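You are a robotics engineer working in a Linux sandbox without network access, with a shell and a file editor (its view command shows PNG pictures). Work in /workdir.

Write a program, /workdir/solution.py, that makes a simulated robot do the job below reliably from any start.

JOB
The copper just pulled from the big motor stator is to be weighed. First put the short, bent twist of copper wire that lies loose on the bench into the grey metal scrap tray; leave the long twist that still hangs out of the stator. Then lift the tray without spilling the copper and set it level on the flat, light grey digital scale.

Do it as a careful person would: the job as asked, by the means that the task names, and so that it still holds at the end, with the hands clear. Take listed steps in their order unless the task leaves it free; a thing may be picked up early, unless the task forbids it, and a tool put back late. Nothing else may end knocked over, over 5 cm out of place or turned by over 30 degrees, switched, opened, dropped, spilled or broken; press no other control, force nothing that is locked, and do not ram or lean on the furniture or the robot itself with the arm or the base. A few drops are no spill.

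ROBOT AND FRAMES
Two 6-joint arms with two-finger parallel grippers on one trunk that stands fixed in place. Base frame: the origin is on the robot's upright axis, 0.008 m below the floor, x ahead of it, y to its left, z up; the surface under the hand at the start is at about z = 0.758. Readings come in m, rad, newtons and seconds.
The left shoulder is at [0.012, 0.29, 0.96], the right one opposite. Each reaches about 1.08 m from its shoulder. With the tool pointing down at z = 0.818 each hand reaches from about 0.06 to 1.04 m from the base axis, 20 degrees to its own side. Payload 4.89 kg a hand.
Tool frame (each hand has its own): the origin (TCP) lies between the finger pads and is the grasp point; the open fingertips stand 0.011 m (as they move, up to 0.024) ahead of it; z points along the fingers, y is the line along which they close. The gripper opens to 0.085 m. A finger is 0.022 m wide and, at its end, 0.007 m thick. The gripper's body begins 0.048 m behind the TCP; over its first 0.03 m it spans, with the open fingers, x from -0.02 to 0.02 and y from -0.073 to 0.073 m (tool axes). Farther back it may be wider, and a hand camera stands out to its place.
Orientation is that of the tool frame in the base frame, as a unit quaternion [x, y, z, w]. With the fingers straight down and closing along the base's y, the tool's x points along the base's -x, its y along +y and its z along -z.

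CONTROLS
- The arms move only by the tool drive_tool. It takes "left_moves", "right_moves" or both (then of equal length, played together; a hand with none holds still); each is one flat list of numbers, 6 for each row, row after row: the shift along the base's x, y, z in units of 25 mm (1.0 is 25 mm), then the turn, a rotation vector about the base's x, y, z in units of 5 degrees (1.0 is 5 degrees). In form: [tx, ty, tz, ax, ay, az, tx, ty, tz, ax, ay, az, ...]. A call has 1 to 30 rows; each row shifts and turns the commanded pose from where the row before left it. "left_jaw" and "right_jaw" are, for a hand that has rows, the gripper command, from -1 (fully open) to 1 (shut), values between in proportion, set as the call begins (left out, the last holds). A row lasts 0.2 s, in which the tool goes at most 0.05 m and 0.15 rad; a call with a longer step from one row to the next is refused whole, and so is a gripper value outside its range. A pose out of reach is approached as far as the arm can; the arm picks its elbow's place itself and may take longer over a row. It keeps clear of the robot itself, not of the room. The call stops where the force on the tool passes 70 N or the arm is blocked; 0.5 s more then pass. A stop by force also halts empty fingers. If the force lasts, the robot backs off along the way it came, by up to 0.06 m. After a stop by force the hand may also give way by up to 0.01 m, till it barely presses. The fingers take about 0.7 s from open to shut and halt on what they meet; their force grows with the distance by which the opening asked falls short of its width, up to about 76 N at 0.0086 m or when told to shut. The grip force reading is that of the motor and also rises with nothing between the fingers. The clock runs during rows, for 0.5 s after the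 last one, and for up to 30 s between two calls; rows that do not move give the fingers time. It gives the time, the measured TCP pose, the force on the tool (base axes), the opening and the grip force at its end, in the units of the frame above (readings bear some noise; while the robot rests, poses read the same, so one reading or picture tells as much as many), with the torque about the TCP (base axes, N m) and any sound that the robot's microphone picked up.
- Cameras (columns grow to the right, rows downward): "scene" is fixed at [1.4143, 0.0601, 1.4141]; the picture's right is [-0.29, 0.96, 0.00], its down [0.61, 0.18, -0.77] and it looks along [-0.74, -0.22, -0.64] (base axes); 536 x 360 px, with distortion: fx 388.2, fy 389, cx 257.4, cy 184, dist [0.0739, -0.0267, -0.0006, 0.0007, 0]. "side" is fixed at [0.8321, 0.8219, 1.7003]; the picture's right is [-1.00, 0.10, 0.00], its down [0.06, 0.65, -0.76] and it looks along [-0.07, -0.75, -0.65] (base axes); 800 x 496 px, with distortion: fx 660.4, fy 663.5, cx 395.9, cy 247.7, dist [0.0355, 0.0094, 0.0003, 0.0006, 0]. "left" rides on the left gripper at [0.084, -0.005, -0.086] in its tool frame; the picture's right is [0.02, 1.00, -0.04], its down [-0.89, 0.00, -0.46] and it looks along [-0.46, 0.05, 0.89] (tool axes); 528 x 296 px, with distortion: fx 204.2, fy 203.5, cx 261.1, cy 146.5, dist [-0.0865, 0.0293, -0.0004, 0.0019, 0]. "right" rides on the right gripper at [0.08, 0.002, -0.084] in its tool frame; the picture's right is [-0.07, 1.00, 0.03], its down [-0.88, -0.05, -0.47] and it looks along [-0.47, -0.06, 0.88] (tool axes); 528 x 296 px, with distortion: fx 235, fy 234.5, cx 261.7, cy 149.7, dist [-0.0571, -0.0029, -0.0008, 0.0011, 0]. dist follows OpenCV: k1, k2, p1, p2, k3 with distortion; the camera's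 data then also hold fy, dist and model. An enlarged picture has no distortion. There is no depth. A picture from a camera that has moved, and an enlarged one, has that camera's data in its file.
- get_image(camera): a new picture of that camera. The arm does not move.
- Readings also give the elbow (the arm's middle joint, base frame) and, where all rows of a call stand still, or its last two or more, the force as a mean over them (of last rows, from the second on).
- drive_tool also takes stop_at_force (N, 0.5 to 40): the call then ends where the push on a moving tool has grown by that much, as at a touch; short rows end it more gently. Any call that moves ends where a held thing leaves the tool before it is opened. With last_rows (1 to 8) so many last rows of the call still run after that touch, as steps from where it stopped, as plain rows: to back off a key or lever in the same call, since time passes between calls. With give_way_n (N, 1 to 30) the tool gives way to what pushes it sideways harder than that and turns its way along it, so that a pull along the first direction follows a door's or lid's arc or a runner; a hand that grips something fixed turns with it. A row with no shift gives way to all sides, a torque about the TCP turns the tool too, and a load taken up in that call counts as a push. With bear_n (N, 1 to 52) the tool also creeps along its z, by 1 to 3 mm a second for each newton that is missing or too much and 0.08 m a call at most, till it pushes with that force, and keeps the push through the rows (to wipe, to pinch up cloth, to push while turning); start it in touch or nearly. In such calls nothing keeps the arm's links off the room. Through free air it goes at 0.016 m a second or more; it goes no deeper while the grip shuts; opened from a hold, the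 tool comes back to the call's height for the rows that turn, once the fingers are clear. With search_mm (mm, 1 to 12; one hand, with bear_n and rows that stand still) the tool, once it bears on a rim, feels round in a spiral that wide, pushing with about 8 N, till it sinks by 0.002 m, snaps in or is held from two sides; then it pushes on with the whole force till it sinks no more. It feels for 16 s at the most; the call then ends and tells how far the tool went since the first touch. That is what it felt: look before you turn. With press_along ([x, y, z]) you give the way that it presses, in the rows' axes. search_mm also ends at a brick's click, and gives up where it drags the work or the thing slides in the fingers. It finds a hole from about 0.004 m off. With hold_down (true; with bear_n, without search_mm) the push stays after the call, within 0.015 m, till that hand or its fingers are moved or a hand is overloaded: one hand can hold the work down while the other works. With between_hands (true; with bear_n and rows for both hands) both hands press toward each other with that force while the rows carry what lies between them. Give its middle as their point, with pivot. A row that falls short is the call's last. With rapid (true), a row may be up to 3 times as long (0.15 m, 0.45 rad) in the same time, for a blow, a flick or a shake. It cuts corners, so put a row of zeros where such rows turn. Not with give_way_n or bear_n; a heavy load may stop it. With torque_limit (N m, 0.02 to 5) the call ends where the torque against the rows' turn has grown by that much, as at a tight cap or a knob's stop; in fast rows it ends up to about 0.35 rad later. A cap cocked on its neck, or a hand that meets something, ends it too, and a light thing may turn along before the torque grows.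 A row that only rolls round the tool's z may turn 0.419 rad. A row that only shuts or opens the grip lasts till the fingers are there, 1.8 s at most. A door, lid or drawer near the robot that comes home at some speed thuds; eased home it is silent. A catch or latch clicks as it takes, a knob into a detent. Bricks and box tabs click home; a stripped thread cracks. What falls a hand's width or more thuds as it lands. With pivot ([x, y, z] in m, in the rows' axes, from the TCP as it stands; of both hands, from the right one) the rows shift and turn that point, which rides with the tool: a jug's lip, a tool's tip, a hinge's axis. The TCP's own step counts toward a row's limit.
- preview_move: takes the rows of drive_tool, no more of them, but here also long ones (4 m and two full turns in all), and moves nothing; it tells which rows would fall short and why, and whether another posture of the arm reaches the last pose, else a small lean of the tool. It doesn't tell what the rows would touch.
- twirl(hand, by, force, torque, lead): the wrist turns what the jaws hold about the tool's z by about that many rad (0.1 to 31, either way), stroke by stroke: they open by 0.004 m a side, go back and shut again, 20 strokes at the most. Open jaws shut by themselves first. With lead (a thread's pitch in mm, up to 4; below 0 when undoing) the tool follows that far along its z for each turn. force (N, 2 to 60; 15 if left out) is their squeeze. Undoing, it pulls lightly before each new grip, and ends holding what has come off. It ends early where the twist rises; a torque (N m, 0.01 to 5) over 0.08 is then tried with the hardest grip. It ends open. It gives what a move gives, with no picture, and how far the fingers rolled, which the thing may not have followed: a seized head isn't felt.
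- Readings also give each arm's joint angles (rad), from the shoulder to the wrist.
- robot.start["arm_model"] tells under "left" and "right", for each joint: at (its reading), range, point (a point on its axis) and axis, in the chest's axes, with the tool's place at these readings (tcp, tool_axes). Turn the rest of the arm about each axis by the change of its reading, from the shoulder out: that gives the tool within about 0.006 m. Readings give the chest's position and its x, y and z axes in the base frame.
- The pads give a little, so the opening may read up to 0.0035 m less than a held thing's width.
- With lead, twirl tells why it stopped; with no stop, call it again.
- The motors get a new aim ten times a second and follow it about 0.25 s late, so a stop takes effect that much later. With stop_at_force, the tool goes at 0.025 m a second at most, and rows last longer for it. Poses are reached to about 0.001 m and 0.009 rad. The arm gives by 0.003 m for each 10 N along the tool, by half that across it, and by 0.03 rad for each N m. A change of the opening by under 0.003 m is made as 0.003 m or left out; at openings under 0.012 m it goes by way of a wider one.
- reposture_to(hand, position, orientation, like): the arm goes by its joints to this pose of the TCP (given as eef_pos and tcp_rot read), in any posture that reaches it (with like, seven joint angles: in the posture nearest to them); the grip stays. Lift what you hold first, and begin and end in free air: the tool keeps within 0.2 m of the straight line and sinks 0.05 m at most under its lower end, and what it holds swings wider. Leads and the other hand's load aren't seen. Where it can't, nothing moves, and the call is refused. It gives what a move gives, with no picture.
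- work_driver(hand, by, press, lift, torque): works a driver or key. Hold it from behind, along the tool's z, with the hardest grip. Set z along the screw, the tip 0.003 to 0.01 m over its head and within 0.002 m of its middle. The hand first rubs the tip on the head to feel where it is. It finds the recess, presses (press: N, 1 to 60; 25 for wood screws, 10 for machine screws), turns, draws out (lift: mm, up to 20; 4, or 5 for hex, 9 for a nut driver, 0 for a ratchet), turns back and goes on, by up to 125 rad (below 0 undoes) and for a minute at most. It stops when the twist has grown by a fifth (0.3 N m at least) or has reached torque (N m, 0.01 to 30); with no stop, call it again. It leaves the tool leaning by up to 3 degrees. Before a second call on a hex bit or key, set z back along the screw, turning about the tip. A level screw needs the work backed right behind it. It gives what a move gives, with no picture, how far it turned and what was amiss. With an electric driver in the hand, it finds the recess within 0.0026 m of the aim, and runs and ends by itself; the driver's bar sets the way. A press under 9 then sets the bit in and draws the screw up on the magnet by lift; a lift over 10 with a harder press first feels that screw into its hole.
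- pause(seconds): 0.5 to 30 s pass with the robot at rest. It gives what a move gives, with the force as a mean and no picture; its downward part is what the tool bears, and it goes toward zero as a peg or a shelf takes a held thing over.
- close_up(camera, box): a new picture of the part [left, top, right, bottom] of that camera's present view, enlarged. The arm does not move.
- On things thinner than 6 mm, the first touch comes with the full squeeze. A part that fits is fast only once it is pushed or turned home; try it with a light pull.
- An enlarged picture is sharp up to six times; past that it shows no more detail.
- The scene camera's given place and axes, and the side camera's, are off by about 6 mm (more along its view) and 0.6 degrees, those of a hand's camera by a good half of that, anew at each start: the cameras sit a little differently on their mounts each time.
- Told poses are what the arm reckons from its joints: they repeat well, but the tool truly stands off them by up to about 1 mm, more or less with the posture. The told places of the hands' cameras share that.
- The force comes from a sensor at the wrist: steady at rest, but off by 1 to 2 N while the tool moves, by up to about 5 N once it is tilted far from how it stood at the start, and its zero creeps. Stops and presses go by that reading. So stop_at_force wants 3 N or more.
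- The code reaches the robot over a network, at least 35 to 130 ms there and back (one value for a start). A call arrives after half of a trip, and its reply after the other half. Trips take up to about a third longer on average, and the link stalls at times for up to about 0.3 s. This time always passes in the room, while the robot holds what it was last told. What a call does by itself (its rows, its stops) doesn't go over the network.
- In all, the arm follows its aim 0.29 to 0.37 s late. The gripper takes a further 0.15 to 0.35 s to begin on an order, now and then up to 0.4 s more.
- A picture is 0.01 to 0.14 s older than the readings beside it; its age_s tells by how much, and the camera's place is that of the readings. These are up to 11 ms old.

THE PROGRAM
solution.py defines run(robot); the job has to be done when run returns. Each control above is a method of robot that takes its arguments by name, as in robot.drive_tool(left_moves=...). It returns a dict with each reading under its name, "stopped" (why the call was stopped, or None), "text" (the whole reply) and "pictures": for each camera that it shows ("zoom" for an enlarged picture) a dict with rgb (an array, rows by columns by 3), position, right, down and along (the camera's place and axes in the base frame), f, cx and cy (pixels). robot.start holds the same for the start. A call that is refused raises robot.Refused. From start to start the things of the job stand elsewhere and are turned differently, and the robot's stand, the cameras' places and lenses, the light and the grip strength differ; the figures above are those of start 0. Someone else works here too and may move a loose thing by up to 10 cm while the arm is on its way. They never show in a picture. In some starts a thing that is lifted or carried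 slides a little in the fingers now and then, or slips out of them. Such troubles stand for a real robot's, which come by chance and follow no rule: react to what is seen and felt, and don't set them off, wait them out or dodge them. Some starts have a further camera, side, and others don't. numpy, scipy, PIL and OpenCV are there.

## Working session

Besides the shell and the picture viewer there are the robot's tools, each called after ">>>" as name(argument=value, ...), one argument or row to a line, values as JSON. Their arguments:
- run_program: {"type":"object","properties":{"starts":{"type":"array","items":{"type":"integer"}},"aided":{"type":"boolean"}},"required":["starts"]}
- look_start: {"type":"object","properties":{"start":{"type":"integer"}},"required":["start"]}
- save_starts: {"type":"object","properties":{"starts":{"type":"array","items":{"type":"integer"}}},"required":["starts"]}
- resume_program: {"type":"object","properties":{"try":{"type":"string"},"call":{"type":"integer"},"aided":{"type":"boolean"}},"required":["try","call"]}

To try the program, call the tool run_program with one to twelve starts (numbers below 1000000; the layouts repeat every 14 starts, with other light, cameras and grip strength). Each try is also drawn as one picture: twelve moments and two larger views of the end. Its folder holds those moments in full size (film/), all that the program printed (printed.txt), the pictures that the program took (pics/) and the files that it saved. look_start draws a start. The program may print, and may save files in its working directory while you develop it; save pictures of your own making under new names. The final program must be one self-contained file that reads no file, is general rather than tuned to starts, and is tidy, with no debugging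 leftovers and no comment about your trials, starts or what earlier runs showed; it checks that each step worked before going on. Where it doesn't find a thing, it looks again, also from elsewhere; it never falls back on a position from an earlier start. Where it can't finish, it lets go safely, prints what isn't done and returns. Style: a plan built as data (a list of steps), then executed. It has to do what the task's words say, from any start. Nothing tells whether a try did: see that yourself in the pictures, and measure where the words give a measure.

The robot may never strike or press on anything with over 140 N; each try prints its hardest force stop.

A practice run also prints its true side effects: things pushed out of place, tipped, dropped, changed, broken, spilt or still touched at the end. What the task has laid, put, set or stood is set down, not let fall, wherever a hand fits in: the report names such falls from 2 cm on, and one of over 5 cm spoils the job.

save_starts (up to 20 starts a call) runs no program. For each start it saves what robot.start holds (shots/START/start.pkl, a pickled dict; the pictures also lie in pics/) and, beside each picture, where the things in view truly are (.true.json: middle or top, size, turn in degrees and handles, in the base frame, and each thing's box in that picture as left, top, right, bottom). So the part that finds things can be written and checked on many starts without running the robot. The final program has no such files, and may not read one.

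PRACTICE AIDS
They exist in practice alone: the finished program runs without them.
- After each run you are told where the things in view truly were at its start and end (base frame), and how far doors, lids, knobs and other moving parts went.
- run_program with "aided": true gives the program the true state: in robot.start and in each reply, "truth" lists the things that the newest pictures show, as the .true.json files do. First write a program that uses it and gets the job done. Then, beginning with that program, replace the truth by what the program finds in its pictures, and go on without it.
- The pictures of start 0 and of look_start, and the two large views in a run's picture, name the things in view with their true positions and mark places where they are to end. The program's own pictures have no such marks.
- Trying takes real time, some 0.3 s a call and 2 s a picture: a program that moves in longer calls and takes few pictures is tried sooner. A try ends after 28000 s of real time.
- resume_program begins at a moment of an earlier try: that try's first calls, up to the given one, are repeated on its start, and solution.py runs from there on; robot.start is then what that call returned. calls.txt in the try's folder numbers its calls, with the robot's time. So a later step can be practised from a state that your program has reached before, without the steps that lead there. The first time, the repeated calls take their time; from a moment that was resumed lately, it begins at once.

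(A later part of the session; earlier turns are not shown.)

```bash
cd /workdir && sed -n 420,900p solution.py
```

```text
    guesses = (find_box(views, TRAY_SIZE, near + rise * UP, 0.15)[0]
               for rise in np.linspace(0, SCALE_SIZE[2], 3))
    fits = (fit_thing(views, replace(tray, pose=guess.pose), TRAY_EDGES, rise=0.006, tilt=0.04,
                      shift=0.005) for guess in guesses)
    return max(fits, key=lambda fit: fit.score)


def true_camera(view, pieces):
    """Where the camera of this view truly is, by edges whose places are known; or None."""
    def camera(change):
        return nudged(view.camera, view.camera.p, change)

    change, clearness = fit_outline(
        [view], lambda change: (view.camera @ camera(change).inverse()).to_base(pieces),
        (0.006,) * 3 + (0.009,) * 3)
    return camera(change) if fit_score(clearness) > 0.5 and np.nansum(clearness) > 15 else None


def button_darkness(view, scale):
    """How much darker than its surroundings the place of the scale's tare button looks."""
    rings = heading(np.linspace(0, 2 * np.pi, 24)) * np.array([[[0.005]], [[0.016]]])
    button, around = view.at(scale.at(BUTTON_MIDDLE + rings))[..., LIGHT]
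    return np.median(np.nan_to_num(around - button))


def facing_right(view, scale):
    """The scale, turned round if the view shows its tare button at the other end."""
    turned = Thing(scale.pose @ Pose.level((0, 0, 0), np.pi), scale.growth, scale.score)
    return max(scale, turned, key=lambda option: button_darkness(view, option))


def copper_on(plane, view):
    """From 0 to 1, how much redder than what lies round it each cell is."""
    redness = view.at(plane.points)[..., REDNESS]
    filled = np.where(np.isfinite(redness), redness, known_blur(redness, 0.02 / plane.cell))
    ground = ndimage.grey_opening(blur(filled, 0.002 / plane.cell), int(0.05 / plane.cell))
    return np.nan_to_num(np.clip((redness - ground - 0.06) / 0.2, 0, 1))


def find_twist(view, near, reach):
    """The place near a point where the copper best matches the short twist, either side up."""
    along = unit(np.gradient(TWIST_LINE, axis=0))
    aside = 0.019 * np.cross(UP, along)
    beyond = np.linspace(0.015, 0.04, 12)[:, None]
    border = np.concatenate([TWIST_LINE + aside, TWIST_LINE[0] - beyond * along[0],
                             TWIST_LINE - aside, TWIST_LINE[-1] + beyond * along[-1]])
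    options = list(itertools.product(np.radians(np.arange(0, 360, 8)), (1, -1)))
    for cell in (0.003, 0.001):
        plane = Plane(near + TWIST_RADIUS * UP, reach + 0.12, cell)
        copper = copper_on(plane, view)
        shapes = [Thing(Pose.level((0, 0, 0), yaw), np.array([1, side, 1]), 0.0)
                  for yaw, side in options]
        scores = [plane.mean_over(blur(copper, 0.004 / cell), shape.at(TWIST_LINE))
                  - plane.mean_over(copper, shape.at(border)) for shape in shapes]
        layer, place, score = plane.peaks(np.array(scores), 1)[0]
        (yaw, side), near, reach = options[layer], place - TWIST_RADIUS * UP, 0.01
        options = [(yaw + change, side) for change in np.radians(np.arange(-6, 6.1, 1.5))]
    return Thing(Pose.level(near, yaw), np.array([1, side, 1]), score)


def rim_crossing(view, tray):
    """The point of the tray's rim that copper lies across, or None."""
    plane = Plane(tray.pose.p + TRAY_SIZE[2] * UP, 0.25, 0.002)
    on_rim = np.abs(footprint_distance(tray, TRAY_SIZE, plane.points)) < plane.cell / 2
    _, place, score = plane.peaks((on_rim * blur(copper_on(plane, view), 2))[None], 1)[0]
    return place if score > 0.72 else None


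def find_stator(views, near, reach, yaws):
    """The stator, by the dark ring of its open end. The smaller the reach, the finer the search."""
    plane = Plane(near, reach, reach / 24)
    places, band = plane.points.reshape(-1, 1, 3), 0.003 + plane.cell / 2
    rings = np.concatenate([mouth_ring(MOUTH_RADIUS + out, 24) for out in (-band, band)])
    scores = np.zeros((len(yaws), len(places)))
    for view in views:
        dark = np.nanmedian(view.tones[..., LIGHT]) - 0.5
        towards = unit(view.camera.p - places[:, 0] - STATOR_RADIUS * UP)
        for score, yaw in zip(scores, yaws):
            light = view.at(places + Pose.level((0, 0, 0), yaw).to_base(rings))[..., LIGHT]
            inside, outside = np.split(light, 2, 1)
            match = np.tanh(0.7 * (outside - inside)) - 0.4 * np.maximum(inside - dark, 0)
            score += (towards @ heading(yaw) > 0.1) * np.nan_to_num(match).mean(1)
    layer, place, score = plane.peaks(scores.reshape(-1, *plane.points.shape[:2]), 1)[0]
    return Thing(Pose.level(place, yaws[layer]), np.ones(3), score / len(views))


def find_clutter(view, scale):
    """Points of what lies round the scale and is much redder or greener than the bench."""
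    plane = Plane(scale.at(PAN_MIDDLE)[0], 0.3, 0.003)
    beside = footprint_distance(scale, SCALE_SIZE, plane.points)
    redness = view.at(plane.points)[..., REDNESS]
    grey, wood = np.nanpercentile(redness[beside < 0.08], (15, 80))
    coloured = (redness < grey - 0.4) | (redness > wood + 0.25)
    solid = ndimage.binary_opening(coloured & (beside > 0), np.ones((3, 3)))
    return plane.points[solid & ~ndimage.binary_erosion(solid)]


# ---------------------------------------------------------------- the arms

def fingertip(opening):
    """How far the fingertips stand ahead of the TCP at this opening."""
    return 0.024 - 0.013 * (opening / JAW_OPEN) ** 2.6


def hand_balls(opening):
    """The hand as balls (x, y, z, radius) in the tool frame."""
    tip, side = fingertip(opening), opening / 2
    balls = [(0, 0, -0.075, 0.03), (0.085, 0, -0.1, 0.024)]
    balls += [(0, 0, -back, 0.043) for back in (0.125, 0.16, 0.2)]
    for sign in (-1, 1):
        balls += [(x, sign * (side + 0.004), tip - back, 0.007)
                  for x in (-0.006, 0.006) for back in (0.005, 0.014, 0.023, 0.032)]
        balls += [(0, sign * (side + 0.016), tip - 0.05, 0.021),
                  (0, sign * (side / 2 + 0.035), tip - 0.07, 0.025),
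                  (0, sign * 0.05, -0.075, 0.024)]
        balls += [(-0.04, sign * 0.012, -back, 0.016) for back in (0.096, 0.114)]
    return np.array(balls)


class Arm:
    """One arm: its readings, its geometry and its moves."""

    def __init__(self, robot, side):
        self.robot, self.side, self.reply = robot, side, robot.start
        model = robot.start["arm_model"][side]
        joints, across = np.array(model["point"]), np.array(model["axis"][1])
        self.base = joints[0] + robot.start["chest position"]
        self.offset = (joints[5] - joints[0]) @ across
        self.upper, self.fore = norm(joints[3] - joints[0]), norm(joints[4] - joints[3])
        self.wrist, self.hand = np.abs(np.dot(model["axis"][5:], model["tcp"] - joints[5]))
        self.roll_limit = model["range"][6][1] - 0.12
        self.camera = self.pose.inverse() @ camera_of(robot.start["pictures"][side])
        self.camera_error = np.zeros(2)     # how far the camera truly sits off that, in its axes
        self.aim = self.pose                # the commanded pose, from which the next rows count

    def read(self, name):
        return np.array(self.reply[f"{self.side}_{name}"], float)

    @property
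    def pose(self):
        return Pose(self.read("eef_pos"), Rotation.from_quat(self.read("tcp_rot")).as_matrix())

    @property
    def opening(self):
        return float(self.read("gripper_width"))

    @property
    def holding(self):
        return self.opening > 0.0015 and self.read("grasp_force") > 4

    def posture(self, p, z):
        """For the tool at p pointing along z: the joint centres, the wrist's axis, spare reach."""
        wrist = p - self.hand * z
        away = wrist - self.base
        flat = np.maximum(norm(away[..., :2]), abs(self.offset))
        out = heading(np.arctan2(away[..., 1], away[..., 0]) - np.arcsin(self.offset / flat))
        across = np.cross(UP, out)
        axis = unit(np.cross(z, across))
        knuckle = wrist - self.wrist * axis
        span = knuckle - self.offset * across - self.base
        length = norm(span)[..., None]
        along = (length ** 2 + self.upper ** 2 - self.fore ** 2) / (2 * length)
        rise = np.sqrt(np.maximum(self.upper ** 2 - along ** 2, 0))
        elbow = self.base + along * unit(span) + rise * np.cross(unit(span), across)
        chain = [self.base + self.offset * across, elbow + self.offset * across, elbow,
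                 self.base + span, knuckle, wrist]
        spare = np.minimum(self.upper + self.fore - 0.012 - length[..., 0], dot(span, out) - 0.135)
        return chain, axis, np.minimum(spare, 0.8 - np.abs(dot(z, across)))

    def roll(self, pose):
        """The last joint's angle at this pose."""
        back, z = -pose.R[..., 0], pose.R[..., 2]
        axis = self.posture(pose.p, z)[1]
        return np.arctan2(dot(back, np.cross(z, axis)), dot(back, axis))

    def spare(self, pose):
        """How far this pose is from stretching the arm out or folding it up."""
        return self.posture(pose.p, pose.R[..., 2])[2]

    def reaches(self, pose, margin=0.0):
        return (self.spare(pose) > margin) & (np.abs(self.roll(pose)) < self.roll_limit)

    def balls(self, pose, opening):
        """Centres and radii of balls that cover the hand and the arm at this pose."""
        hand = hand_balls(opening)
        chain = self.posture(pose.p, pose.R[..., 2])[0]
        links = [a + share * (b - a) for a, b, count in zip(chain, chain[1:], (8, 3, 8, 3, 3))
                 for share in np.linspace(0, 1, count)]
        centres = np.concatenate([pose.to_base(hand[:, :3]), np.stack(links, -2)], -2)
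        return centres, np.r_[hand[:, 3], np.full(len(links), 0.065)]

    def swing(self, goal, inward=0.0, upward=0.0):
        """A way to the goal round the shoulder, bowed in and up, that keeps the roll in range."""
        ends = []
        for pose in (self.aim, goal):
            x, y, _ = pose.p - self.base
            ends.append(np.r_[np.arctan2(y, x), np.hypot(x, y), pose.p[2], self.roll(pose),
                              pose.R[:, 2]])
        change = np.abs(ends[1] - ends[0])
        length = change[0] * max(ends[0][1], ends[1][1]) + norm(change[1:3]) + 2 * (inward + upward)
        count = int(max(length / 0.035, (change[0] + change[3] + norm(change[4:])) / 0.12)) + 2
        way = np.linspace(*ends, count)
        bow = np.sqrt(np.abs(np.sin(np.linspace(0, np.pi, count))))[:, None]
        p = (self.base * (1, 1, 0) + heading(way[:, 0]) * (way[:, 1:2] - inward * bow)
             + UP * (way[:, 2:3] + upward * bow))
        z, roll = unit(way[:, 4:]), way[:, 3:4]
        axis = self.posture(p, z)[1]
        poses = Pose(p, frame(z, -axis * np.cos(roll) - np.cross(z, axis) * np.sin(roll)))
        return straight([poses[i] for i in range(count)], 0.045, 0.14)

    def rows(self, way):
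        poses = Pose.stack([self.aim, way])
        swings = Rotation.from_matrix(poses.R[1:] @ np.swapaxes(poses.R[:-1], 1, 2)).as_rotvec()
        rows = np.c_[np.diff(poses.p, axis=0) / ROW_SHIFT, swings / ROW_TURN]
        return {f"{self.side}_moves": rows.ravel().tolist()}

    def allows(self, way):
        """Whether the robot itself finds this way in reach and clear of its own body."""
        count = len(way.p)
        picks = np.unique(np.linspace(0, count - 1, min(count, MAX_ROWS)).round().astype(int))
        return "fall short" not in self.robot.preview_move(**self.rows(way[picks]))["text"]

    def drive(self, way, **options):
        """Go through these poses; returns why the move was stopped, or None."""
        for first in range(0, len(way.p), MAX_ROWS):
            part = way[first:first + MAX_ROWS]
            self.reply = self.robot.drive_tool(**self.rows(part), **options)
            if self.reply["stopped"]:
                self.aim = self.pose
                return self.reply["stopped"]
            self.aim = part[-1]
        return None

    def fell_short(self):
        """Whether the last move ended far from its aim; if so, the next counts from here."""
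        short = norm(self.pose.p - self.aim.p) > 0.015
        if short:
            self.aim = self.pose
        return short

    def follow(self, way, **options):
        """Go through these poses, where nothing is expected in the way."""
        stopped = self.drive(way, **options)
        if stopped or self.fell_short():
            raise Setback(f"the {self.side} hand did not get there ({stopped or 'it fell short'})")

    def move(self, *poses, step=0.03):
        self.follow(straight([self.aim, *poses], step))

    def ease(self, goal, step=0.005):
        """Move a load slowly, and stop if it or the arm meets anything."""
        self.follow(straight([self.aim, goal], step, 0.045), stop_at_force=20)

    def settle(self, goal):
        """In free air: go to the goal, counting from where the hand truly is."""
        self.aim = self.pose
        self.move(goal, step=0.02)

    def feel(self, goal, force, step=0.002):
        """Creep towards the goal; returns whether something was touched on the way."""
        return self.drive(straight([self.aim, goal], step), stop_at_force=float(force)) is not None

    def set_jaws(self, opening):
        jaw = float(np.clip(1 - 2 * opening / JAW_OPEN, -1, 1))
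        self.drive(Pose.stack([self.aim] * 3), **{f"{self.side}_jaw": jaw})

    def load(self):
        """The downward force on the hand, at rest."""
        self.reply = self.robot.pause(seconds=0.5)
        return -self.read("wrist_force")[2]


# ---------------------------------------------------------------- choosing poses and ways

TWIST_OPENING, RIM_OPENING, WALL_OPENING = 0.042, 0.064, 0.036
HOVER, WALL_HOVER = 0.07, 0.08          # the last look is taken this far back from a grip
PRY = 0.043                             # how far the tray levers the jaws open for each rad of sag
MOST_BANK = 0.75                        # how far the weakest grip has to lean to hold it level
CARRY = 0.040                           # the carried tray's underside above the bench
BUTTON_GAP = 0.012
GAZE = turn([0, np.radians(19), 0])     # turns the tool so that its camera looks past the fingers


def grid(*axes):
    """All combinations of these values, as one flat array for each axis."""
    return [values.ravel() for values in np.meshgrid(*axes)]


def leaning(along, lean, bank=0.0):
    """Tool axes with x along these level directions and the fingers down, leant that way and
    banked sideways."""
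    slant = (along.T * np.tan(lean) + np.cross(UP, along).T * np.tan(bank)).T
    return frame(slant - UP, along)


def stator_gap(arm, poses, opening, stator):
    """The least room between the arm and the stator at each of these poses."""
    if stator is None:
        return np.ones(poses.p.shape[:-1])
    centres, radii = arm.balls(poses, opening)
    return (stator_distance(stator, centres) - radii).min(-1)


def wall_gap(poses, opening, tray):
    """The least room between the hand and the tray's walls at each of these poses."""
    balls = hand_balls(opening)
    return (wall_distance(tray, poses.to_base(balls[:, :3])) - balls[:, 3]).min(-1)


def safe_swing(arm, goal, stator):
    """A way through free air to the goal, or None."""
    ends = stator_gap(arm, Pose.stack([arm.aim, goal]), arm.opening, stator).min()
    for inward, upward in ((0, 0), (0.04, 0), (0.08, 0.02), (0.15, 0.04), (0.25, 0.08),
                           (0.05, 0.15), (0.15, 0.2)):
        way = arm.swing(goal, inward, upward)
        gap = stator_gap(arm, way, arm.opening, stator).min()
        if arm.reaches(way, -0.008).all() and gap > min(0.04, ends - 0.004) and arm.allows(way):
            return way
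    return None


def viewpoints(arm, target, distance, towards, lowest, stator, wanted_roll):
    """Hand poses, best first, whose camera sees the target past the fingers from about there."""
    tilt, around, roll, far = grid(
        np.radians(np.arange(2, 63, 10)), np.radians(np.arange(0, 360, 20)),
        np.radians(np.arange(0, 360, 30)), [1, 1.2, 1.5])
    outward = heading(around) * np.sin(tilt)[:, None] + UP * np.cos(tilt)[:, None]
    axes = frame(-outward, heading(roll)) @ GAZE
    poses = Pose(target + outward * (distance * far)[:, None] - axes @ arm.camera.p, axes)
    rolls = (0, arm.roll(arm.aim)) if wanted_roll is None else (wanted_roll,) * 3
    cost = (np.arccos(np.clip(outward @ unit(towards), -1, 1)) + 0.8 * far
            + sum(0.1 * np.abs(arm.roll(poses) - roll) for roll in rolls))
    usable = np.flatnonzero(arm.reaches(poses, 0.01) & (poses.p[:, 2] > lowest))
    usable = usable[stator_gap(arm, poses[usable], JAW_OPEN, stator) > 0.05]
    return [poses[i] for i in usable[np.argsort(cost[usable])[:40:4]]]


def lookouts(arm, target):
    """Poses, best first, high up on the arm's own side, from which its camera sees the target."""
    place = np.array([0.42, 0.85 * arm.base[1], HIGH])
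    sight = unit(target - place - 0.08 * UP)
    share, roll = grid(np.linspace(0, 1, 6), np.radians(np.arange(0, 360, 20)))
    axes = frame(np.outer(share, sight) - np.outer(1 - share, UP), heading(roll)) @ GAZE
    poses = Pose(np.tile(place, (len(axes), 1)), axes)
    seen = sight @ (axes @ GAZE.T)
    cost = (3 * np.abs(seen[:, 0]) + seen[:, 1] ** 2
            + 0.2 * np.abs(arm.roll(poses)) - 0.5 * poses.tilt)
    usable = np.flatnonzero(arm.reaches(poses, 0.02))
    return [poses[i] for i in usable[np.argsort(cost[usable])[:20:4]]]


def twist_grips(arm, twist, tray, stator, missed):
    """(cost, arm, point of its line, pose) of the ways to pinch the twist with the fingertips
    down on the bench. Points where it was missed before cost more."""
    line = twist.at(TWIST_LINE)
    shift, flip, lean, bank = grid(np.arange(-10, 14), [-1, 1], np.radians(np.arange(-36, 37, 4)),
                                   np.radians([-8, 0, 8]))
    index = TWIST_WAIST + shift
    along = unit((line[index + 2] - line[index - 2]) * (1, 1, 0)) * flip[:, None]
    axes = leaning(along, lean, bank)
    lowest = np.abs(axes[:, 2]) @ (0.011, TWIST_OPENING / 2 + 0.007, fingertip(TWIST_OPENING))
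    poses = Pose(line[index], axes).backed(((lowest - TWIST_RADIUS) / -axes[:, 2, 2])[:, None])
    room = stator_gap(arm, poses, TWIST_OPENING, stator)
    walls = np.min([wall_gap(poses.backed(by), TWIST_OPENING, tray) for by in (0, 0.02, 0.04)], 0)
    cost = (0.4 * np.abs(shift) + 4 * lean ** 2 + 5 * np.abs(bank) + 0.1 * np.abs(arm.roll(poses))
            + 80 * np.maximum(0.024 - room, 0) + 120 * np.maximum(0.01 - walls, 0)
            + sum(np.exp(-((index - point) / 5) ** 2) * 1.5 for point in missed))
    usable = (arm.reaches(poses, 0.005) & arm.reaches(poses.backed(HOVER), 0.005)
              & (room > 0.006) & (walls > 0.001))
    return [(cost[i], arm, index[i], poses[i]) for i in np.flatnonzero(usable)]


def rim_grips(arm, crossing, tray, stator):
    """(cost, arm, pose) of the ways to pinch what lies across this point of the tray's rim."""
    half = (TRAY_SIZE * tray.growth)[:2] / 2
    wall = np.argmax(np.abs(tray.pose.to_local(crossing)[0, :2]) - half)
    flip, lean, bank = grid([-1, 1], np.radians(np.arange(-30, 31, 6)), np.radians([-12, 0, 12]))
    axes = leaning(np.outer(flip, tray.pose.R[:, wall]), lean, bank)
    poses = Pose(crossing, axes).backed(fingertip(2 * TWIST_RADIUS))
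    cost = 4 * lean ** 2 + 5 * np.abs(bank) + 0.1 * np.abs(arm.roll(poses))
    usable = (arm.reaches(poses, 0.005) & arm.reaches(poses.backed(HOVER), 0.005)
              & (stator_gap(arm, poses, RIM_OPENING, stator) > 0.015))
    return [(cost[i], arm, poses[i]) for i in np.flatnonzero(usable)]


def twist_lift(arm, held, tray, stator):
    """Poses that draw the held twist out from under the stator and raise it so high that it clears
    the tray's wall even if it hangs down."""
    start = arm.aim.shifted(0.012 * UP)
    options = []
    for angle, low, high in itertools.product(np.radians(np.arange(-90, 91, 30)),
                                              np.arange(0, 0.11, 0.02), np.arange(0, 0.13, 0.04)):
        away = heading(stator.pose.yaw + angle)
        out = start.shifted(low * away + 0.02 * UP)
        top = out.shifted(high * away + 0.118 * UP)
        way = straight([start, out, top], 0.01)
        points = way.to_base(held)
        gaps = [stator_distance(stator, points).min(-1) - TWIST_RADIUS,
                wall_distance(tray, points).min(-1) - TWIST_RADIUS,
                stator_gap(arm, way, arm.opening, stator), wall_gap(way, arm.opening, tray)]
        squeeze = np.maximum(np.linspace(0.02, 0.04, len(way.p)) - np.array(gaps), 0) ** 2
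        cost = 1000 * (squeeze.max(1) + squeeze[:, -1]).sum() + 2 * low + 0.3 * high
        options.append((cost + 10 * (not arm.reaches(way).all()), [start, out, top]))
    return min(options, key=lambda option: option[0])[1]


def twist_berth(arm, held, tray, stator):
    """The way at this height to where the held twist hangs over the middle of the tray, or None.
    The hand is tipped only where it would not reach otherwise."""
    middle = Pose.level(arm.aim.to_base(held).mean(0), 0.0)
    x, y, yaw, tip = grid(np.arange(-0.1, 0.101, 0.01), np.arange(-0.06, 0.061, 0.01),
                          np.radians(np.arange(-90, 91, 15)), np.radians([0, 8, 16]))
    hinge = unit(np.cross(tray.pose.p - arm.base, UP))
    places = tray.pose.to_base(np.c_[x, y, 0 * x]) * (1, 1, 0) + middle.p * UP
    axes = turn(np.outer(tip, hinge)) @ turn(np.outer(yaw, UP))
    over = Pose(places, axes) @ (middle.inverse() @ arm.aim)
    down = over.shifted((tray.pose.p[2] + TWIST_RADIUS - middle.p[2]) * UP)
    inside = -footprint_distance(tray, TRAY_SIZE, over.to_base(held)).max(-1)
    usable = np.flatnonzero(arm.reaches(over, 0.005) & arm.reaches(down, 0.005) & (inside > 0.022)
                            & (wall_gap(down, TWIST_OPENING, tray) > 0.008))
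    near_wall = np.sign(tray.pose.to_local(arm.base)[0, 1])
    cost = (np.hypot(x, y - 0.02 * near_wall) + 0.02 * np.abs(yaw) + tip
            + 3 * np.maximum(0.06 - inside, 0))
    for i in usable[np.argsort(cost[usable])[:60]]:
        for aside in (0, 0.04, 0.08):
            via = straight([arm.aim, over[i]], norm(over.p[i] - arm.aim.p) / 1.9 + 1e-6, np.pi)[0]
            way = straight([arm.aim, via.shifted(aside * stator.pose.R[:, 0]), over[i]], 0.025)
            if (stator_distance(stator, way.to_base(held)).min() > TWIST_RADIUS + 0.012
                    and stator_gap(arm, way, arm.opening, stator).min() > 0.012
                    and arm.reaches(way).all()):
                return way
    return None


def tray_room(poses, tray, stator):
    """The least room between the tray at these poses and the stator or the robot's plate."""
    rim = poses.to_base(rim_of(TRAY_SIZE * tray.growth))
    return np.minimum(stator_distance(stator, rim), box_distance(rim[..., :2], PLATE_HALF)).min(-1)


def tray_berths(tray, scale, stator, clutter):
    """(cost, pose) of places on the pan where the tray keeps off the tare button and all else."""
    half = (TRAY_SIZE * tray.growth)[:2] / 2 + 0.002
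    steps = np.arange(-0.054, 0.055, 0.003)
    offsets = np.array([(x, y, 0) for x in steps for y in steps[::2] if np.hypot(x, y) < 0.055])
    places = scale.at(PAN_MIDDLE + offsets)
    berths = []
    for yaw in np.radians(np.arange(0, 180, 5)):
        poses = Pose.level(places, np.full(len(places), yaw))
        gap = box_distance(poses.to_local(scale.at(BUTTON_MIDDLE))[:, 0, :2], half)
        clear = gap > BUTTON_RADIUS + BUTTON_GAP
        if not clear.any():
            continue
        poses = poses[clear]
        room = tray_room(poses.shifted(0.025 * UP), tray, stator)
        if len(clutter):
            room = np.minimum(room, box_distance(poses.to_local(clutter)[..., :2], half).min(-1))
        cost = norm(offsets[clear]) + 1.5 * np.maximum(0.022 - room, 0)
        best = np.argmin(cost)
        if room[best] > 0.008:
            berths += [(cost[best], Pose.level(poses.p[best], yaw + flip)) for flip in (0, np.pi)]
    return berths


def tray_route(arm, hold, start, end, tray, stator, lane):
    """The smoothest way for the tray that leaves it room, leaves the arm reach to spare and keeps
    the tray's middle near the lane's line, and so over the bench. It is the cheapest path through
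    a lattice of poses."""
    along, swing = end.p - start.p, wrap(end.yaw - start.yaw)
    share = np.linspace(0, 1, 2 * int(max(norm(along) / 0.06, abs(swing) / 0.3)) + 3)[:, None]

    def poses(shapes):
        return Pose.level(start.p + share * along + shapes[..., :1] * np.cross(UP, unit(along)),
                          start.yaw + shapes[..., 1] * swing)

    shapes = np.transpose(grid(np.linspace(-0.07, 0.07, 15), np.linspace(0, 1, 21)))
    lattice = poses(shapes[:, None])
    squeeze = (np.maximum(0.04 - tray_room(lattice, tray, stator), 0) ** 2
               + 0.1 * np.maximum(0.03 - arm.spare(lattice @ hold), 0) ** 2
               + 4 * np.maximum(np.abs(lane.to_local(lattice.p)[..., 1]) - 0.045, 0) ** 2)
    strides = norm((shapes[:, None] - shapes) * (0.5, 0.1 * swing)) ** 2
```

```bash
cd /workdir && sed -n 900,1479p solution.py
```

```text
    strides = norm((shapes[:, None] - shapes) * (0.5, 0.1 * swing)) ** 2
    totals, origins = 1000 * norm(shapes), []
    for cost in squeeze.T[1:]:
        origins.append((totals + strides).argmin(1))
        totals = (totals + strides).min(1) + cost
    path = [np.argmin(norm(shapes - (0, 1)))]
    for origin in reversed(origins):
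        path.insert(0, origin[path[0]])
    shapes = shapes[path]
    shapes[1:-1] = (shapes[:-2] + 2 * shapes[1:-1] + shapes[2:]) / 4
    return poses(shapes)


def route_squeeze(route, tray, stator):
    """How much less room than is wanted the tray has on this route; infinite if far too little."""
    room = tray_room(straight([route[0], *route], 0.01, 0.04), tray, stator)
    lack = (np.minimum(0.016, room[0] + 0.002 * np.arange(len(room))) - room).max()
    return max(lack, 0) if room.min() > min(0.004, room[0] - 0.004) else np.inf


def wall_grips(tray, copper):
    """Costs and poses, in the tray's frame, of grips on its long walls near the balance point,
    with the inner fingertip down on its floor, beside the copper."""
    copper = tray.pose.to_local(copper)
    wall, flip, shift, lean = grid([-1, 1], [-1, 1], np.arange(-0.04, 0.041, 0.01),
                                   np.radians(np.arange(-18, 19, 6)))
    tips = np.c_[TWIST_SHARE * copper[:, 0].mean() + shift,
                 wall * TRAY_SIZE[1] * tray.growth[1] / 2,
                 TRAY_FLOOR + 0.011 * np.abs(np.sin(lean))]
    poses = Pose(tips, leaning(np.outer(flip, (1.0, 0, 0)), lean)).backed(fingertip(0))
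    room = box_distance((copper - tips[:, None])[..., :2], (0.014, 0.022)).min(1) - TWIST_RADIUS
    usable = wall_gap(tray.pose @ poses, WALL_OPENING, tray) > 0.007
    return (0.8 * np.abs(shift) + 0.2 * lean ** 2 + 0.03 * (room < 0))[usable], poses[usable]


def banked(grip, bank):
    """A wall grip, in the tray's frame, once the tray's weight has levered the jaws apart so that
    the hand leans outward by this angle. The outer fingertip stays at the wall's foot."""
    wall = np.sign(grip.p[..., 1:2])
    tip = grip.backed(-fingertip(0)).p
    lean = turn(-wall * bank * np.array([1.0, 0, 0]))
    return Pose(tip, lean) @ grip.shifted(-tip - wall * np.array([0, PRY * bank / 2, 0]))


def tray_carry(arms, tray, copper, berths, height, stator, lane, bank):
    """The best (arm, grip in the tray's frame, route of the tray), or None. The hand is free to
    lean by this bank on the way, and its wrist stays out of the tools beyond the lane's end."""
    costs, grips = wall_grips(tray, copper)

    def aloft(pose):
        return Pose.level(np.r_[pose.p[:2], height], pose.yaw)

    def holds(grip):
        return [banked(grip, share * bank) for share in (0, 0.5, 1)]

    def clear(arm, poses):
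        return ((stator_gap(arm, poses, WALL_OPENING, stator) > 0.02)
                & (lane.to_local(poses.backed(0.2).p)[:, 0] < 0.12))

    def free(arm, way):
        return np.abs(np.diff(arm.roll(way))).max() < 1 and all(arm.reaches(way) & clear(arm, way))

    options = []
    for arm in arms:
        taken = tray.pose @ grips
        usable = np.flatnonzero(arm.reaches(taken, 0.003) & clear(arm, taken)
                                & arm.reaches(taken.backed(WALL_HOVER), 0.003))
        for cost, berth in berths if len(usable) else []:
            cost += 0.015 * abs(wrap(berth.yaw - tray.pose.yaw))
            fits = np.all([arm.reaches(berth @ hold) & clear(arm, berth @ hold)
                           for hold in holds(grips[usable])], 0)
            options += [(cost + costs[i] + 0.03 * norm(taken.p[i] - arm.base), arm, grips[i], berth)
                        for i in usable[fits]]
    least, best = np.inf, None
    for cost, arm, grip, berth in sorted(options, key=lambda option: option[0])[:400]:
        if cost > least - 0.003:
            break
        route = tray_route(arm, banked(grip, bank), aloft(tray.pose), aloft(berth),
                           tray, stator, lane)
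        cost += route_squeeze(route, tray, stator)
        if cost < least and all(free(arm, route @ hold) for hold in holds(grip)):
            least, best = cost, (arm, grip, route)
    return best


# ---------------------------------------------------------------- the job

ASIDES = np.array([(0, 0, 0), (0.4, 0.3, 0), (-0.4, 0.3, 0), (0, -0.5, 0)])   # for further looks


def require(condition, complaint):
    if not condition:
        raise Setback(complaint)


class Job:
    """What is known so far, and the steps that PLAN names. Each step checks its own outcome."""

    def __init__(self, robot):
        self.robot = robot
        self.arms = {side: Arm(robot, side) for side in ("left", "right")}
        self.lenses = {name: self.view(shot) for name, shot in robot.start["pictures"].items()}
        scene = self.lenses["scene"].camera
        self.middle = scene.backed((scene.p[2] - BENCH_GUESS) / scene.R[2, 2]).p    # of the work
        self.bench, self.bench_felt = BENCH_GUESS, False
        self.arm = min(self.arms.values(), key=lambda arm: norm(arm.base - self.middle))
        self.tray = self.scale = self.stator = self.twist = None
        self.lane = None                    # a frame at the scale, its x leading on from the tray
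        self.clutter = None                 # points of what lies round the scale
        self.crossing = None                # where a fallen twist lies across the tray's rim
        self.held = None                    # points of the twist as last taken, in the tool frame
        self.missed = []                    # points of the twist's line where it was tried
        self.watchers = {}                  # the true poses of the cameras that stand still
        self.tray_loaded = self.tray_moved = self.tray_placed = False
        self.rest = None                    # the hand's height with what it holds on the bench
        self.hold = self.route = None       # the hand in the tray's frame, and the tray's way
        self.bank = MOST_BANK               # how far the hand has to lean to hold the tray level
        self.empty = self.weight = 0.0      # the load read with an empty hand, and the tray's

    # ------------------------------------------------------------ looking

    def view(self, picture):
        balls = [arm.balls(arm.pose, arm.opening) for arm in self.arms.values()]
        return View(picture, *map(np.concatenate, zip(*balls)))

    def picture(self, name, points=None):
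        """A new view from this camera, enlarged on these points if any are given."""
        lens = self.lenses[name]
        size = np.array(lens.tones.shape[1::-1])
        low, span = np.zeros(2), size
        if points is not None:
            if name in self.arms:
                lens.camera = self.arms[name].pose @ self.arms[name].camera
            pixels = np.clip(lens.pixels(points).reshape(-1, 2), 0, size)
            span = size * np.clip(np.max(1.35 * np.ptp(pixels, 0) / size), 0.2, 1)
            low = np.clip((pixels.min(0) + pixels.max(0) - span) / 2, 0, size - span)
        reply = self.robot.close_up(camera=name, box=np.r_[low, low + span].astype(int).tolist())
        view = self.view(reply["pictures"]["zoom"])
        if name in self.arms:
            view.camera = view.camera.shifted(view.camera.R[:, :2] @ self.arms[name].camera_error)
        return view

    def go(self, arm, goals):
        """Take a hand through free air to the first of these poses that it can get to."""
        way = next(filter(None, (safe_swing(arm, goal, self.stator) for goal in goals)), None)
        require(way is not None, f"the {arm.side} hand has no free way")
        arm.follow(way)

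    def look(self, target, distance, towards=UP, lowest=None, roll=None):
        """A view of the target from the working hand, which stays at least this high."""
        arm, lowest = self.arm, lowest or self.bench + 0.27
        self.go(arm, viewpoints(arm, target, distance, towards, lowest, self.stator, roll))
        if arm.opening < JAW_OPEN - 0.005:
            arm.set_jaws(JAW_OPEN)
        return self.picture(arm.side)

    def looks(self, target, distance, towards=UP, lowest=None):
        """Yields a view of the target and then, if more are asked for, views from elsewhere."""
        for aside in ASIDES:
            yield self.look(target, distance * (1 + norm(aside) / 2), unit(towards) + aside, lowest)

    def on_bench(self, point):
        return np.r_[point[:2], self.bench]

    def work_with(self, arm):
        """Make this the working arm, and send the other to its lookout."""
        if arm is not self.arm:
            self.withdraw()
            self.arm = arm
            self.watchers.pop(arm.side, None)

    def post_watchers(self):
        """Find the true poses of the other cameras, by the tray and the scale as measured."""
        pieces = np.concatenate([self.tray.at(TRAY_EDGES), self.scale.at(SCALE_EDGES)])
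        for name in self.lenses:
            if name != self.arm.side and not (self.tray_moved and name in self.watchers):
                camera = true_camera(self.picture(name, pieces), pieces)
                if camera is not None:
                    self.watchers[name] = camera
        require(self.watchers, "no other camera sees the tray and the scale where they were")

    def watch(self, points):
        """Views of these points from the watching cameras."""
        views = [self.picture(name, points) for name in self.watchers]
        for view, camera in zip(views, self.watchers.values()):
            view.camera = camera
        return views

    # ------------------------------------------------------------ the hands

    def raise_hands(self):
        for arm in self.arms.values():
            arm.drive(straight([arm.aim, arm.aim.shifted((HIGH - arm.aim.p[2]) * UP)], 0.045))
            arm.aim = arm.pose
        for arm in self.arms.values():
            self.go(arm, lookouts(arm, self.middle))

    def withdraw(self):
        self.go(self.arm, lookouts(self.arm, self.middle))

    def let_go(self):
        """Open the fingers a little and raise the hand over the things, clear of the stator."""
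        arm = self.arm
        if arm.holding:
            arm.set_jaws(arm.opening + 0.02)
        rise = self.bench + 0.16 - arm.aim.p[2]
        if rise > 0.03:
            away = self.stator.pose.R[:, 0]
            ways = [straight([arm.aim, arm.aim.shifted(0.05 * UP + low * away),
                              arm.aim.shifted(rise * UP + high * away)], 0.012)
                    for low, high in ((0, 0), (0, 0.04), (0.015, 0.07))]
            squeeze = [np.maximum(0.03 - stator_gap(arm, way, arm.opening, self.stator), 0).mean()
                       for way in ways]
            arm.drive(ways[np.argmin(squeeze)])

    def put_down(self):
        """Lower whatever is held till the hand is rid of its weight, and let go."""
        arm = self.arm
        weight = arm.load() - self.empty
        arm.aim = arm.pose
        if arm.holding:
            lowest = arm.aim.shifted(min(self.rest - 0.005 - arm.aim.p[2], 0) * UP)
            arm.feel(lowest, np.clip(weight + 1, 4, 15), 0.003)
        self.let_go()

    # ------------------------------------------------------------ finding things

    def survey(self):
        views = [self.picture(name) for name in self.lenses if name != self.arm.side]
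        towards = UP + 0.5 * unit(self.arm.base - self.middle)
        for view in self.looks(self.middle, 0.65, towards, HIGH):
            views.append(view)
            tray = find_box(views, TRAY_SIZE, self.middle, 0.6)[0]
            scale = max(find_box(views, SCALE_SIZE, self.middle, 0.6), key=lambda found:
                        found.score - (footprint_distance(tray, TRAY_SIZE, found.pose.p)[0] < 0))
            if min(tray.score, scale.score) > 0.45:
                self.tray, self.scale, self.clutter = tray, scale, None
                if not self.tray_moved:
                    self.middle = (tray.pose.p + scale.pose.p) / 2
                    self.lane = Pose(scale.pose.p, frame(UP, scale.pose.p - tray.pose.p))
                return
        raise Setback("the tray and the scale are not both to be seen")

    def locate_stator(self):
        towards = UP + unit(self.arm.base - self.middle)
        for view in self.looks(self.middle + 0.1 * UP, 0.6, towards, HIGH):
            stator = find_stator([view], self.middle, 0.5, np.radians(np.arange(0, 360, 10)))
            sides = 1.2 * UP + heading(stator.pose.yaw + np.array([-0.6, 0.6]))
            views = [view] + [self.look(stator.pose.p + 0.14 * UP, 0.58, side, HIGH)
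                              for side in sides]
            for reach, swing in ((0.15, 0.8), (0.03, 0.15)):
                yaws = stator.pose.yaw + np.linspace(-swing, swing, 21)
                stator = find_stator(views, stator.pose.p, reach, yaws)
            if stator.score > 0.1:
                self.stator = stator
                return
        raise Setback("the stator's open end is not to be seen")

    def spot_twist(self, view, near, reach):
        """Look for the short twist. Outside the tray, where the long one lies too, only a close
        match counts. What seemed to lie across the rim far from it is something else."""
        twist = find_twist(view, near, reach)
        inside = footprint_distance(self.tray, TRAY_SIZE, twist.at(TWIST_LINE)) < -0.003
        found = twist.score > (0.5 if inside.mean() > 0.3 else 0.7)
        if self.crossing is not None and found and norm(twist.pose.p - self.crossing) > 0.14:
            self.crossing = None
        self.twist = twist if found else None
        self.tray_loaded = found and inside.all() and self.crossing is None

    def twist_is_in(self):
        return self.tray_loaded

    def tray_is_placed(self):
        return self.tray_placed

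    def locate_twist(self):
        near = self.on_bench((self.stator.pose.p + self.middle) / 2)
        for view in self.looks(near, 0.42, UP + 0.45 * self.stator.pose.R[:, 0]):
            self.spot_twist(view, near, 0.4)
            if self.twist or self.crossing is not None:
                return
        raise Setback("the loose twist is not to be seen")

    def true_hand_camera(self):
        """See the tray with the hand rolled either way: its camera's error turns with the hand."""
        near = self.on_bench(self.tray.pose.p)
        views = [self.look(near, 0.45, roll=roll) for roll in (-1.5, 1.5)]
        a, b = (fit_on_bench(view, find_box([view], TRAY_SIZE, near, 0.15)[0], TRAY_RIM)
                for view in views)
        swing = (views[0].camera.R - views[1].camera.R)[:2, :2]
        error = np.linalg.pinv(swing) @ (b.pose.p - a.pose.p)[:2]
        if min(a.score, b.score) > 0.7 and norm(error) < 0.015:
            self.arm.camera_error += error

    def measure_tray(self):
        """Find the tray from above and, once the twist has been taken, whether it is in there."""
        near = self.on_bench(self.tray.pose.p)
        for view in self.looks(near, 0.45):
            if self.tray_moved:
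                views = [view] + self.watch(self.tray.at(1.3 * TRAY_EDGES))
                tray = find_moved_tray(views, self.tray, near)
            else:
                tray = fit_on_bench(view, find_box([view], TRAY_SIZE, near, 0.15)[0], TRAY_RIM)
            if tray.score > (0.45 if self.tray_moved else 0.7):
                self.tray, self.crossing = tray, None
                if self.held is not None:
                    self.spot_twist(view, tray.pose.p + TRAY_FLOOR * UP, 0.12)
                    self.crossing = None if self.tray_loaded else rim_crossing(view, tray)
                    self.tray_placed = self.tray_loaded and stands_on_pan(tray, self.scale)
                return
        raise Setback("the tray is not to be seen")

    def measure_scale(self):
        """Find the scale from above, and what lies round it. The tray may cover some of it."""
        near = self.on_bench(self.scale.pose.p)
        for view in self.looks(near, 0.42):
            view = view.behind(self.tray.at(TRAY_EDGES))
            for found in find_box([view], SCALE_SIZE, near, 0.15):
                scale = facing_right(view, fit_on_bench(view, found, SCALE_EDGES))
                if found.score > 0.5 and scale.score > 0.7 and button_darkness(view, scale) > 0.1:
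                    self.scale, self.clutter = scale, find_clutter(view, scale)
                    return
            covered = footprint_distance(self.tray, TRAY_SIZE, near)[0] < 0.06
            if covered and self.clutter is not None:
                return
        raise Setback("the scale is not to be seen")

    # ------------------------------------------------------------ the twist

    def hover_over_twist(self):
        """Bring a hand over the twist till a close look confirms its place; returns the grip."""
        for _ in range(3):
            grips = [grip for arm in self.arms.values()
                     for grip in twist_grips(arm, self.twist, self.tray, self.stator, self.missed)]
            require(grips, "no hand can get at the twist")
            _, arm, point, grip = min(grips, key=lambda grip: grip[0] + (grip[1] is not self.arm))
            self.work_with(arm)
            self.go(arm, [grip.backed(HOVER)])
            arm.set_jaws(TWIST_OPENING)
            twist = find_twist(self.picture(arm.side), self.twist.pose.p, 0.05)
            moved = norm(twist.at(TWIST_LINE) - self.twist.at(TWIST_LINE)).max()
            require(twist.score > 0.45 and moved < 0.04, "the twist is no longer under the hand")
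            change, self.twist = twist.pose @ self.twist.pose.inverse(), twist
            if moved < 0.012:
                self.missed.append(point)
                return change @ grip
        raise Setback("the twist does not stay where it was seen")

    def check_twist_held(self):
        require(self.arm.holding and 0.011 < self.arm.opening < 0.028,
                "the twist is not between the fingers")

    def pinch_twist(self):
        arm = self.arm
        self.empty = arm.load()
        arm.set_jaws(0.0135)
        if arm.read("grasp_force") < 22:
            arm.set_jaws(0)
        self.check_twist_held()

    def grip_on_bench(self):
        """Pinch the twist with the fingertips down on the bench, which tells the bench's height."""
        grip = self.hover_over_twist()
        arm = self.arm
        arm.settle(grip.backed(0.04))
        require(arm.feel(grip.backed(-0.02), 4), "the fingers did not meet the bench")
        early = arm.pose.p[2] - grip.p[2]
        require(early < 0.016, "the fingers met something above the bench")
        arm.move(arm.pose.shifted(0.0025 * UP))
        self.held, self.rest = arm.aim.to_local(self.twist.at(TWIST_LINE)), arm.aim.p[2]
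        self.pinch_twist()
        if early < 0 or not self.bench_felt:
            self.bench, self.bench_felt = self.bench + early, True

    def grip_on_rim(self):
        """Pinch a twist that has fallen across the tray's rim."""
        grips = [grip for arm in self.arms.values()
                 for grip in rim_grips(arm, self.crossing, self.tray, self.stator)]
        require(grips, "no hand can get at the twist")
        _, arm, grip = min(grips, key=lambda grip: grip[0])
        self.work_with(arm)
        self.go(arm, [grip.backed(HOVER)])
        arm.set_jaws(RIM_OPENING)
        arm.feel(grip, 4, 0.004)
        self.held = np.linspace((-0.09, 0, 0.012), (0.09, 0, 0.012), 19)
        self.rest = grip.p[2] - TRAY_SIZE[2]
        self.pinch_twist()

    def grip_twist(self):
        if self.crossing is None:
            self.grip_on_bench()
        else:
            self.grip_on_rim()

    def carry_twist(self):
        arm = self.arm
        arm.move(*twist_lift(arm, self.held, self.tray, self.stator), step=0.012)
        self.check_twist_held()
        for _ in range(3):
            way = twist_berth(arm, self.held, self.tray, self.stator)
            require(way is not None, "the hand has no way to the tray")
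            arm.follow(way)
            self.check_twist_held()
            views = [self.picture(name) for name in self.lenses]
            tray = find_box(views, TRAY_SIZE, self.on_bench(self.tray.pose.p), 0.15)[0]
            if tray.score < 0.4 or norm(tray.pose.p - self.tray.pose.p) < 0.03:
                return
            self.tray = tray
        raise Setback("the tray does not stay where it was seen")

    def lay_twist(self):
        self.arm.move(self.arm.aim.shifted(-0.05 * UP), step=0.015)
        self.check_twist_held()
        self.put_down()

    def check_twist_in_tray(self):
        self.measure_tray()
        require(self.tray_loaded, "the twist is not in the tray")

    # ------------------------------------------------------------ the tray

    def grip_tray(self):
        require(self.tray_loaded, "the twist is not in the tray")
        berths = tray_berths(self.tray, self.scale, self.stator, self.clutter)
        carries = (tray_carry(self.arms.values(), self.tray, self.twist.at(TWIST_LINE), berths,
                              self.bench + CARRY, self.stator, self.lane, share * self.bank)
                   for share in (1, 0.8, 0.15))
        arm, self.hold, self.route = next(filter(None, carries), (None,) * 3)
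        require(arm, "no hand can carry the tray to the scale")
        self.work_with(arm)
        self.post_watchers()
        grip = self.tray.pose @ self.hold
        self.go(arm, [grip.backed(WALL_HOVER)])
        arm.set_jaws(WALL_OPENING)
        seen = self.see_tray(self.tray)
        require(seen.score > 0.5 and norm(seen.pose.p - self.tray.pose.p) < 0.012,
                "the tray is no longer where it was seen")
        arm.settle(grip.backed(0.065))
        require(not arm.feel(grip.backed(0.035), 6, 0.005), "the fingers met the tray's rim")
        arm.set_jaws(0.02)
        require(arm.feel(grip.backed(-0.018), 4), "the finger did not meet the tray's floor")
        early = arm.pose.p[2] - grip.p[2]
        require(early < 0.024, "the fingers do not get down the tray's wall")
        arm.move(arm.pose.shifted(0.001 * UP))
        self.empty, self.rest = arm.load(), arm.aim.p[2] + self.bench - self.tray.pose.p[2]
        self.tray_moved = True
        arm.set_jaws(0)
        arm.load()
        require(arm.holding and arm.opening < 0.008, "the tray's wall is not between the fingers")
        if early < 0.008:
            self.tray.pose = self.tray.pose.shifted(early * UP)
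        self.hold = self.tray.pose.inverse() @ arm.aim

    def see_tray(self, expected):
        """The tray as the watching cameras see it, which has to be near where it is expected."""
        views = self.watch(np.concatenate([expected.at(TRAY_EDGES), self.scale.at(SCALE_EDGES)]))
        tray = fit_thing(views, expected, TRAY_EDGES, rise=0.007, tilt=0.03, shift=0.002,
                         about=self.arm.pose.p)
        require(tray.score > 0.36, "the tray is not where it should be")
        views = [view.behind(tray.at(TRAY_EDGES)) for view in views]
        scale = find_box(views, SCALE_SIZE, self.scale.pose.p, 0.12)[0]
        require(scale.score < 0.6 or norm(scale.pose.p - self.scale.pose.p) < 0.015,
                "the scale has moved")
        return tray

    def follow_tray(self):
        """See how the tray sits in the hand now, so that the next move holds it level."""
        self.tray.pose = self.arm.aim @ self.hold.inverse()
        self.tray = self.see_tray(self.tray)
        self.hold = self.tray.pose.inverse() @ self.arm.aim

    def tray_is_aloft(self):
        return self.tray.at(TRAY_EDGES)[..., 2].min() > self.bench + 0.008

    def lift_tray(self):
        """Lean the hand outward till the jaws no longer give way to the tray, then raise it."""
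        arm, grip, shut = self.arm, self.hold, self.arm.opening
        low = self.tray.pose.shifted(0.006 * UP)
        arm.ease(low @ grip, 0.003)
        for bank in np.radians(np.arange(5, 51, 5)):
            before = arm.opening
            arm.ease(low @ banked(grip, bank))
            if arm.opening - before < 0.0012:
                break
        self.hold = banked(grip, min(bank, 0.03 + 1.04 * (arm.opening - shut) / PRY))
        arm.ease(low.shifted(0.01 * UP) @ self.hold, 0.004)
        self.follow_tray()
        arm.ease(self.route[0] @ self.hold)
        self.follow_tray()
        self.weight = arm.load() - self.empty
        require(self.weight > 5 and self.tray_is_aloft(), "the tray did not come off the bench")
        self.bank = min(bank, MOST_BANK)

    def carry_along(self, stretch):
        """Carry the tray through these poses; returns whether it got there without a bump."""
        arm, origin, before = self.arm, self.arm.aim, self.arm.opening
        bumped = arm.drive(straight([origin, *(stretch @ self.hold)], 0.01, 0.06), stop_at_force=6)
        if arm.fell_short():
            arm.ease(origin)
            raise Setback("the arm cannot follow the tray's route")
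        require(arm.load() - self.empty > 0.75 * self.weight, "the hand does not bear the tray")
        self.follow_tray()
        require(self.tray_is_aloft() and abs(arm.opening - before) < 0.005,
                "the tray has slipped in the fingers")
        return not bumped

    def carry_tray(self):
        if not self.arm.reaches(self.route @ self.hold).all():
            self.route = tray_route(self.arm, self.hold, self.route[0], self.route[-1],
                                    self.tray, self.stator, self.lane)
        for first in range(0, len(self.route.p) - 1, 2):
            require(any(self.carry_along(self.route[first + 1:first + 3]) for _ in range(2)),
                    "the tray catches on something")

    def set_tray_down(self):
        arm = self.arm
        arm.ease(self.route[-1] @ self.hold)
        on_pan = arm.aim.shifted((SCALE_SIZE[2] - CARRY) * UP)
        require(arm.feel(on_pan.shifted(-0.014 * UP), 0.6 * self.weight, 0.0015),
                "the tray did not meet the scale")
        self.tray.pose = self.route[-1]
        self.let_go()

    def check_tray_on_scale(self):
        self.check_twist_in_tray()
        require(self.tray_placed, "the tray is not level on the pan and clear of the tare button")


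@dataclass
class Step:
    name: str
    action: Callable
    again_from: str = ""                # the step to go back to after a setback, if not this one
    needless: Callable = None           # tells whether the step can be left out
    tries: int = 4


PLAN = [
    Step("raise the hands", Job.raise_hands),
    Step("survey the bench", Job.survey, tries=2),
    Step("find the stator", Job.locate_stator, tries=2),
    Step("true the hand's camera", Job.true_hand_camera, "survey the bench", Job.twist_is_in),
    Step("find the tray", Job.measure_tray, "survey the bench"),
    Step("find the loose twist", Job.locate_twist, "find the tray", Job.twist_is_in, tries=2),
    Step("grip the twist", Job.grip_twist, "find the tray", Job.twist_is_in, tries=7),
    Step("bring it over the tray", Job.carry_twist, "find the tray", Job.twist_is_in, tries=7),
    Step("lay it in the tray", Job.lay_twist, "find the tray", Job.twist_is_in),
    Step("true the camera anew", Job.true_hand_camera, "find the tray", Job.twist_is_in),
    Step("see the twist in the tray", Job.check_twist_in_tray, "find the tray", Job.twist_is_in),
    Step("find the scale", Job.measure_scale, "survey the bench", tries=2),
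    Step("grip the tray's wall", Job.grip_tray, "find the tray", Job.tray_is_placed, tries=6),
    Step("lift the tray level", Job.lift_tray, "find the tray", Job.tray_is_placed, tries=12),
    Step("carry it over the scale", Job.carry_tray, "find the tray", Job.tray_is_placed, tries=12),
    Step("set it down", Job.set_tray_down, "find the tray", Job.tray_is_placed),
    Step("see it level on the scale", Job.check_tray_on_scale, "find the tray", tries=3),
    Step("take the hand away", Job.withdraw, tries=2),
]


def run(robot):
    job = Job(robot)
    names = [step.name for step in PLAN]
    setbacks = collections.Counter()
    number = 0
    while number < len(PLAN):
        step = PLAN[number]
        try:
            if not (step.needless and step.needless(job)):
                step.action(job)
            number += 1
        except (Setback, robot.Refused) as trouble:
            print(f"{step.name}: {trouble}")
            with contextlib.suppress(robot.Refused):
                job.put_down()
            setbacks[step.name] += 1
            if setbacks[step.name] >= step.tries:
                print("Not done:", "; ".join(names[number:]))
                return
            number = names.index(step.again_from or step.name)
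    print("Done: the twist is in the tray, and the tray is level on the scale.")
```

```bash
cd /workdir && cat > dev/mont.py <<'E'
import sys,glob
from PIL import Image, ImageDraw
ds=sorted(glob.glob(f'runs/{sys.argv[1]}_start*'))
W,H=480,300
m=Image.new('RGB',(W*4,H*((len(ds)+3)//4)))
for i,d in enumerate(ds):
    im=Image.open(d+'/film.png').convert('RGB').crop((0,600,640,1000)).resize((W,H))
    ImageDraw.Draw(im).text((5,H-14),d,fill=(255,255,0))
    m.paste(im,(W*(i%4),H*(i//4)))
m.save('dev/a.png')
E
python dev/mont.py 034; ls runs/034_start400 runs/034_start400/film
```

```text
runs/034_start400:
calls.txt
film
film.png
pics
printed.txt
solution.py

runs/034_start400/film:
00_0s.png
01_25s.png
02_51s.png
03_74s.png
04_100s.png
05_123s.png
06_155s.png
07_191s.png
08_241s.png
09_284s.png
10_359s.png
11_411s.png
```

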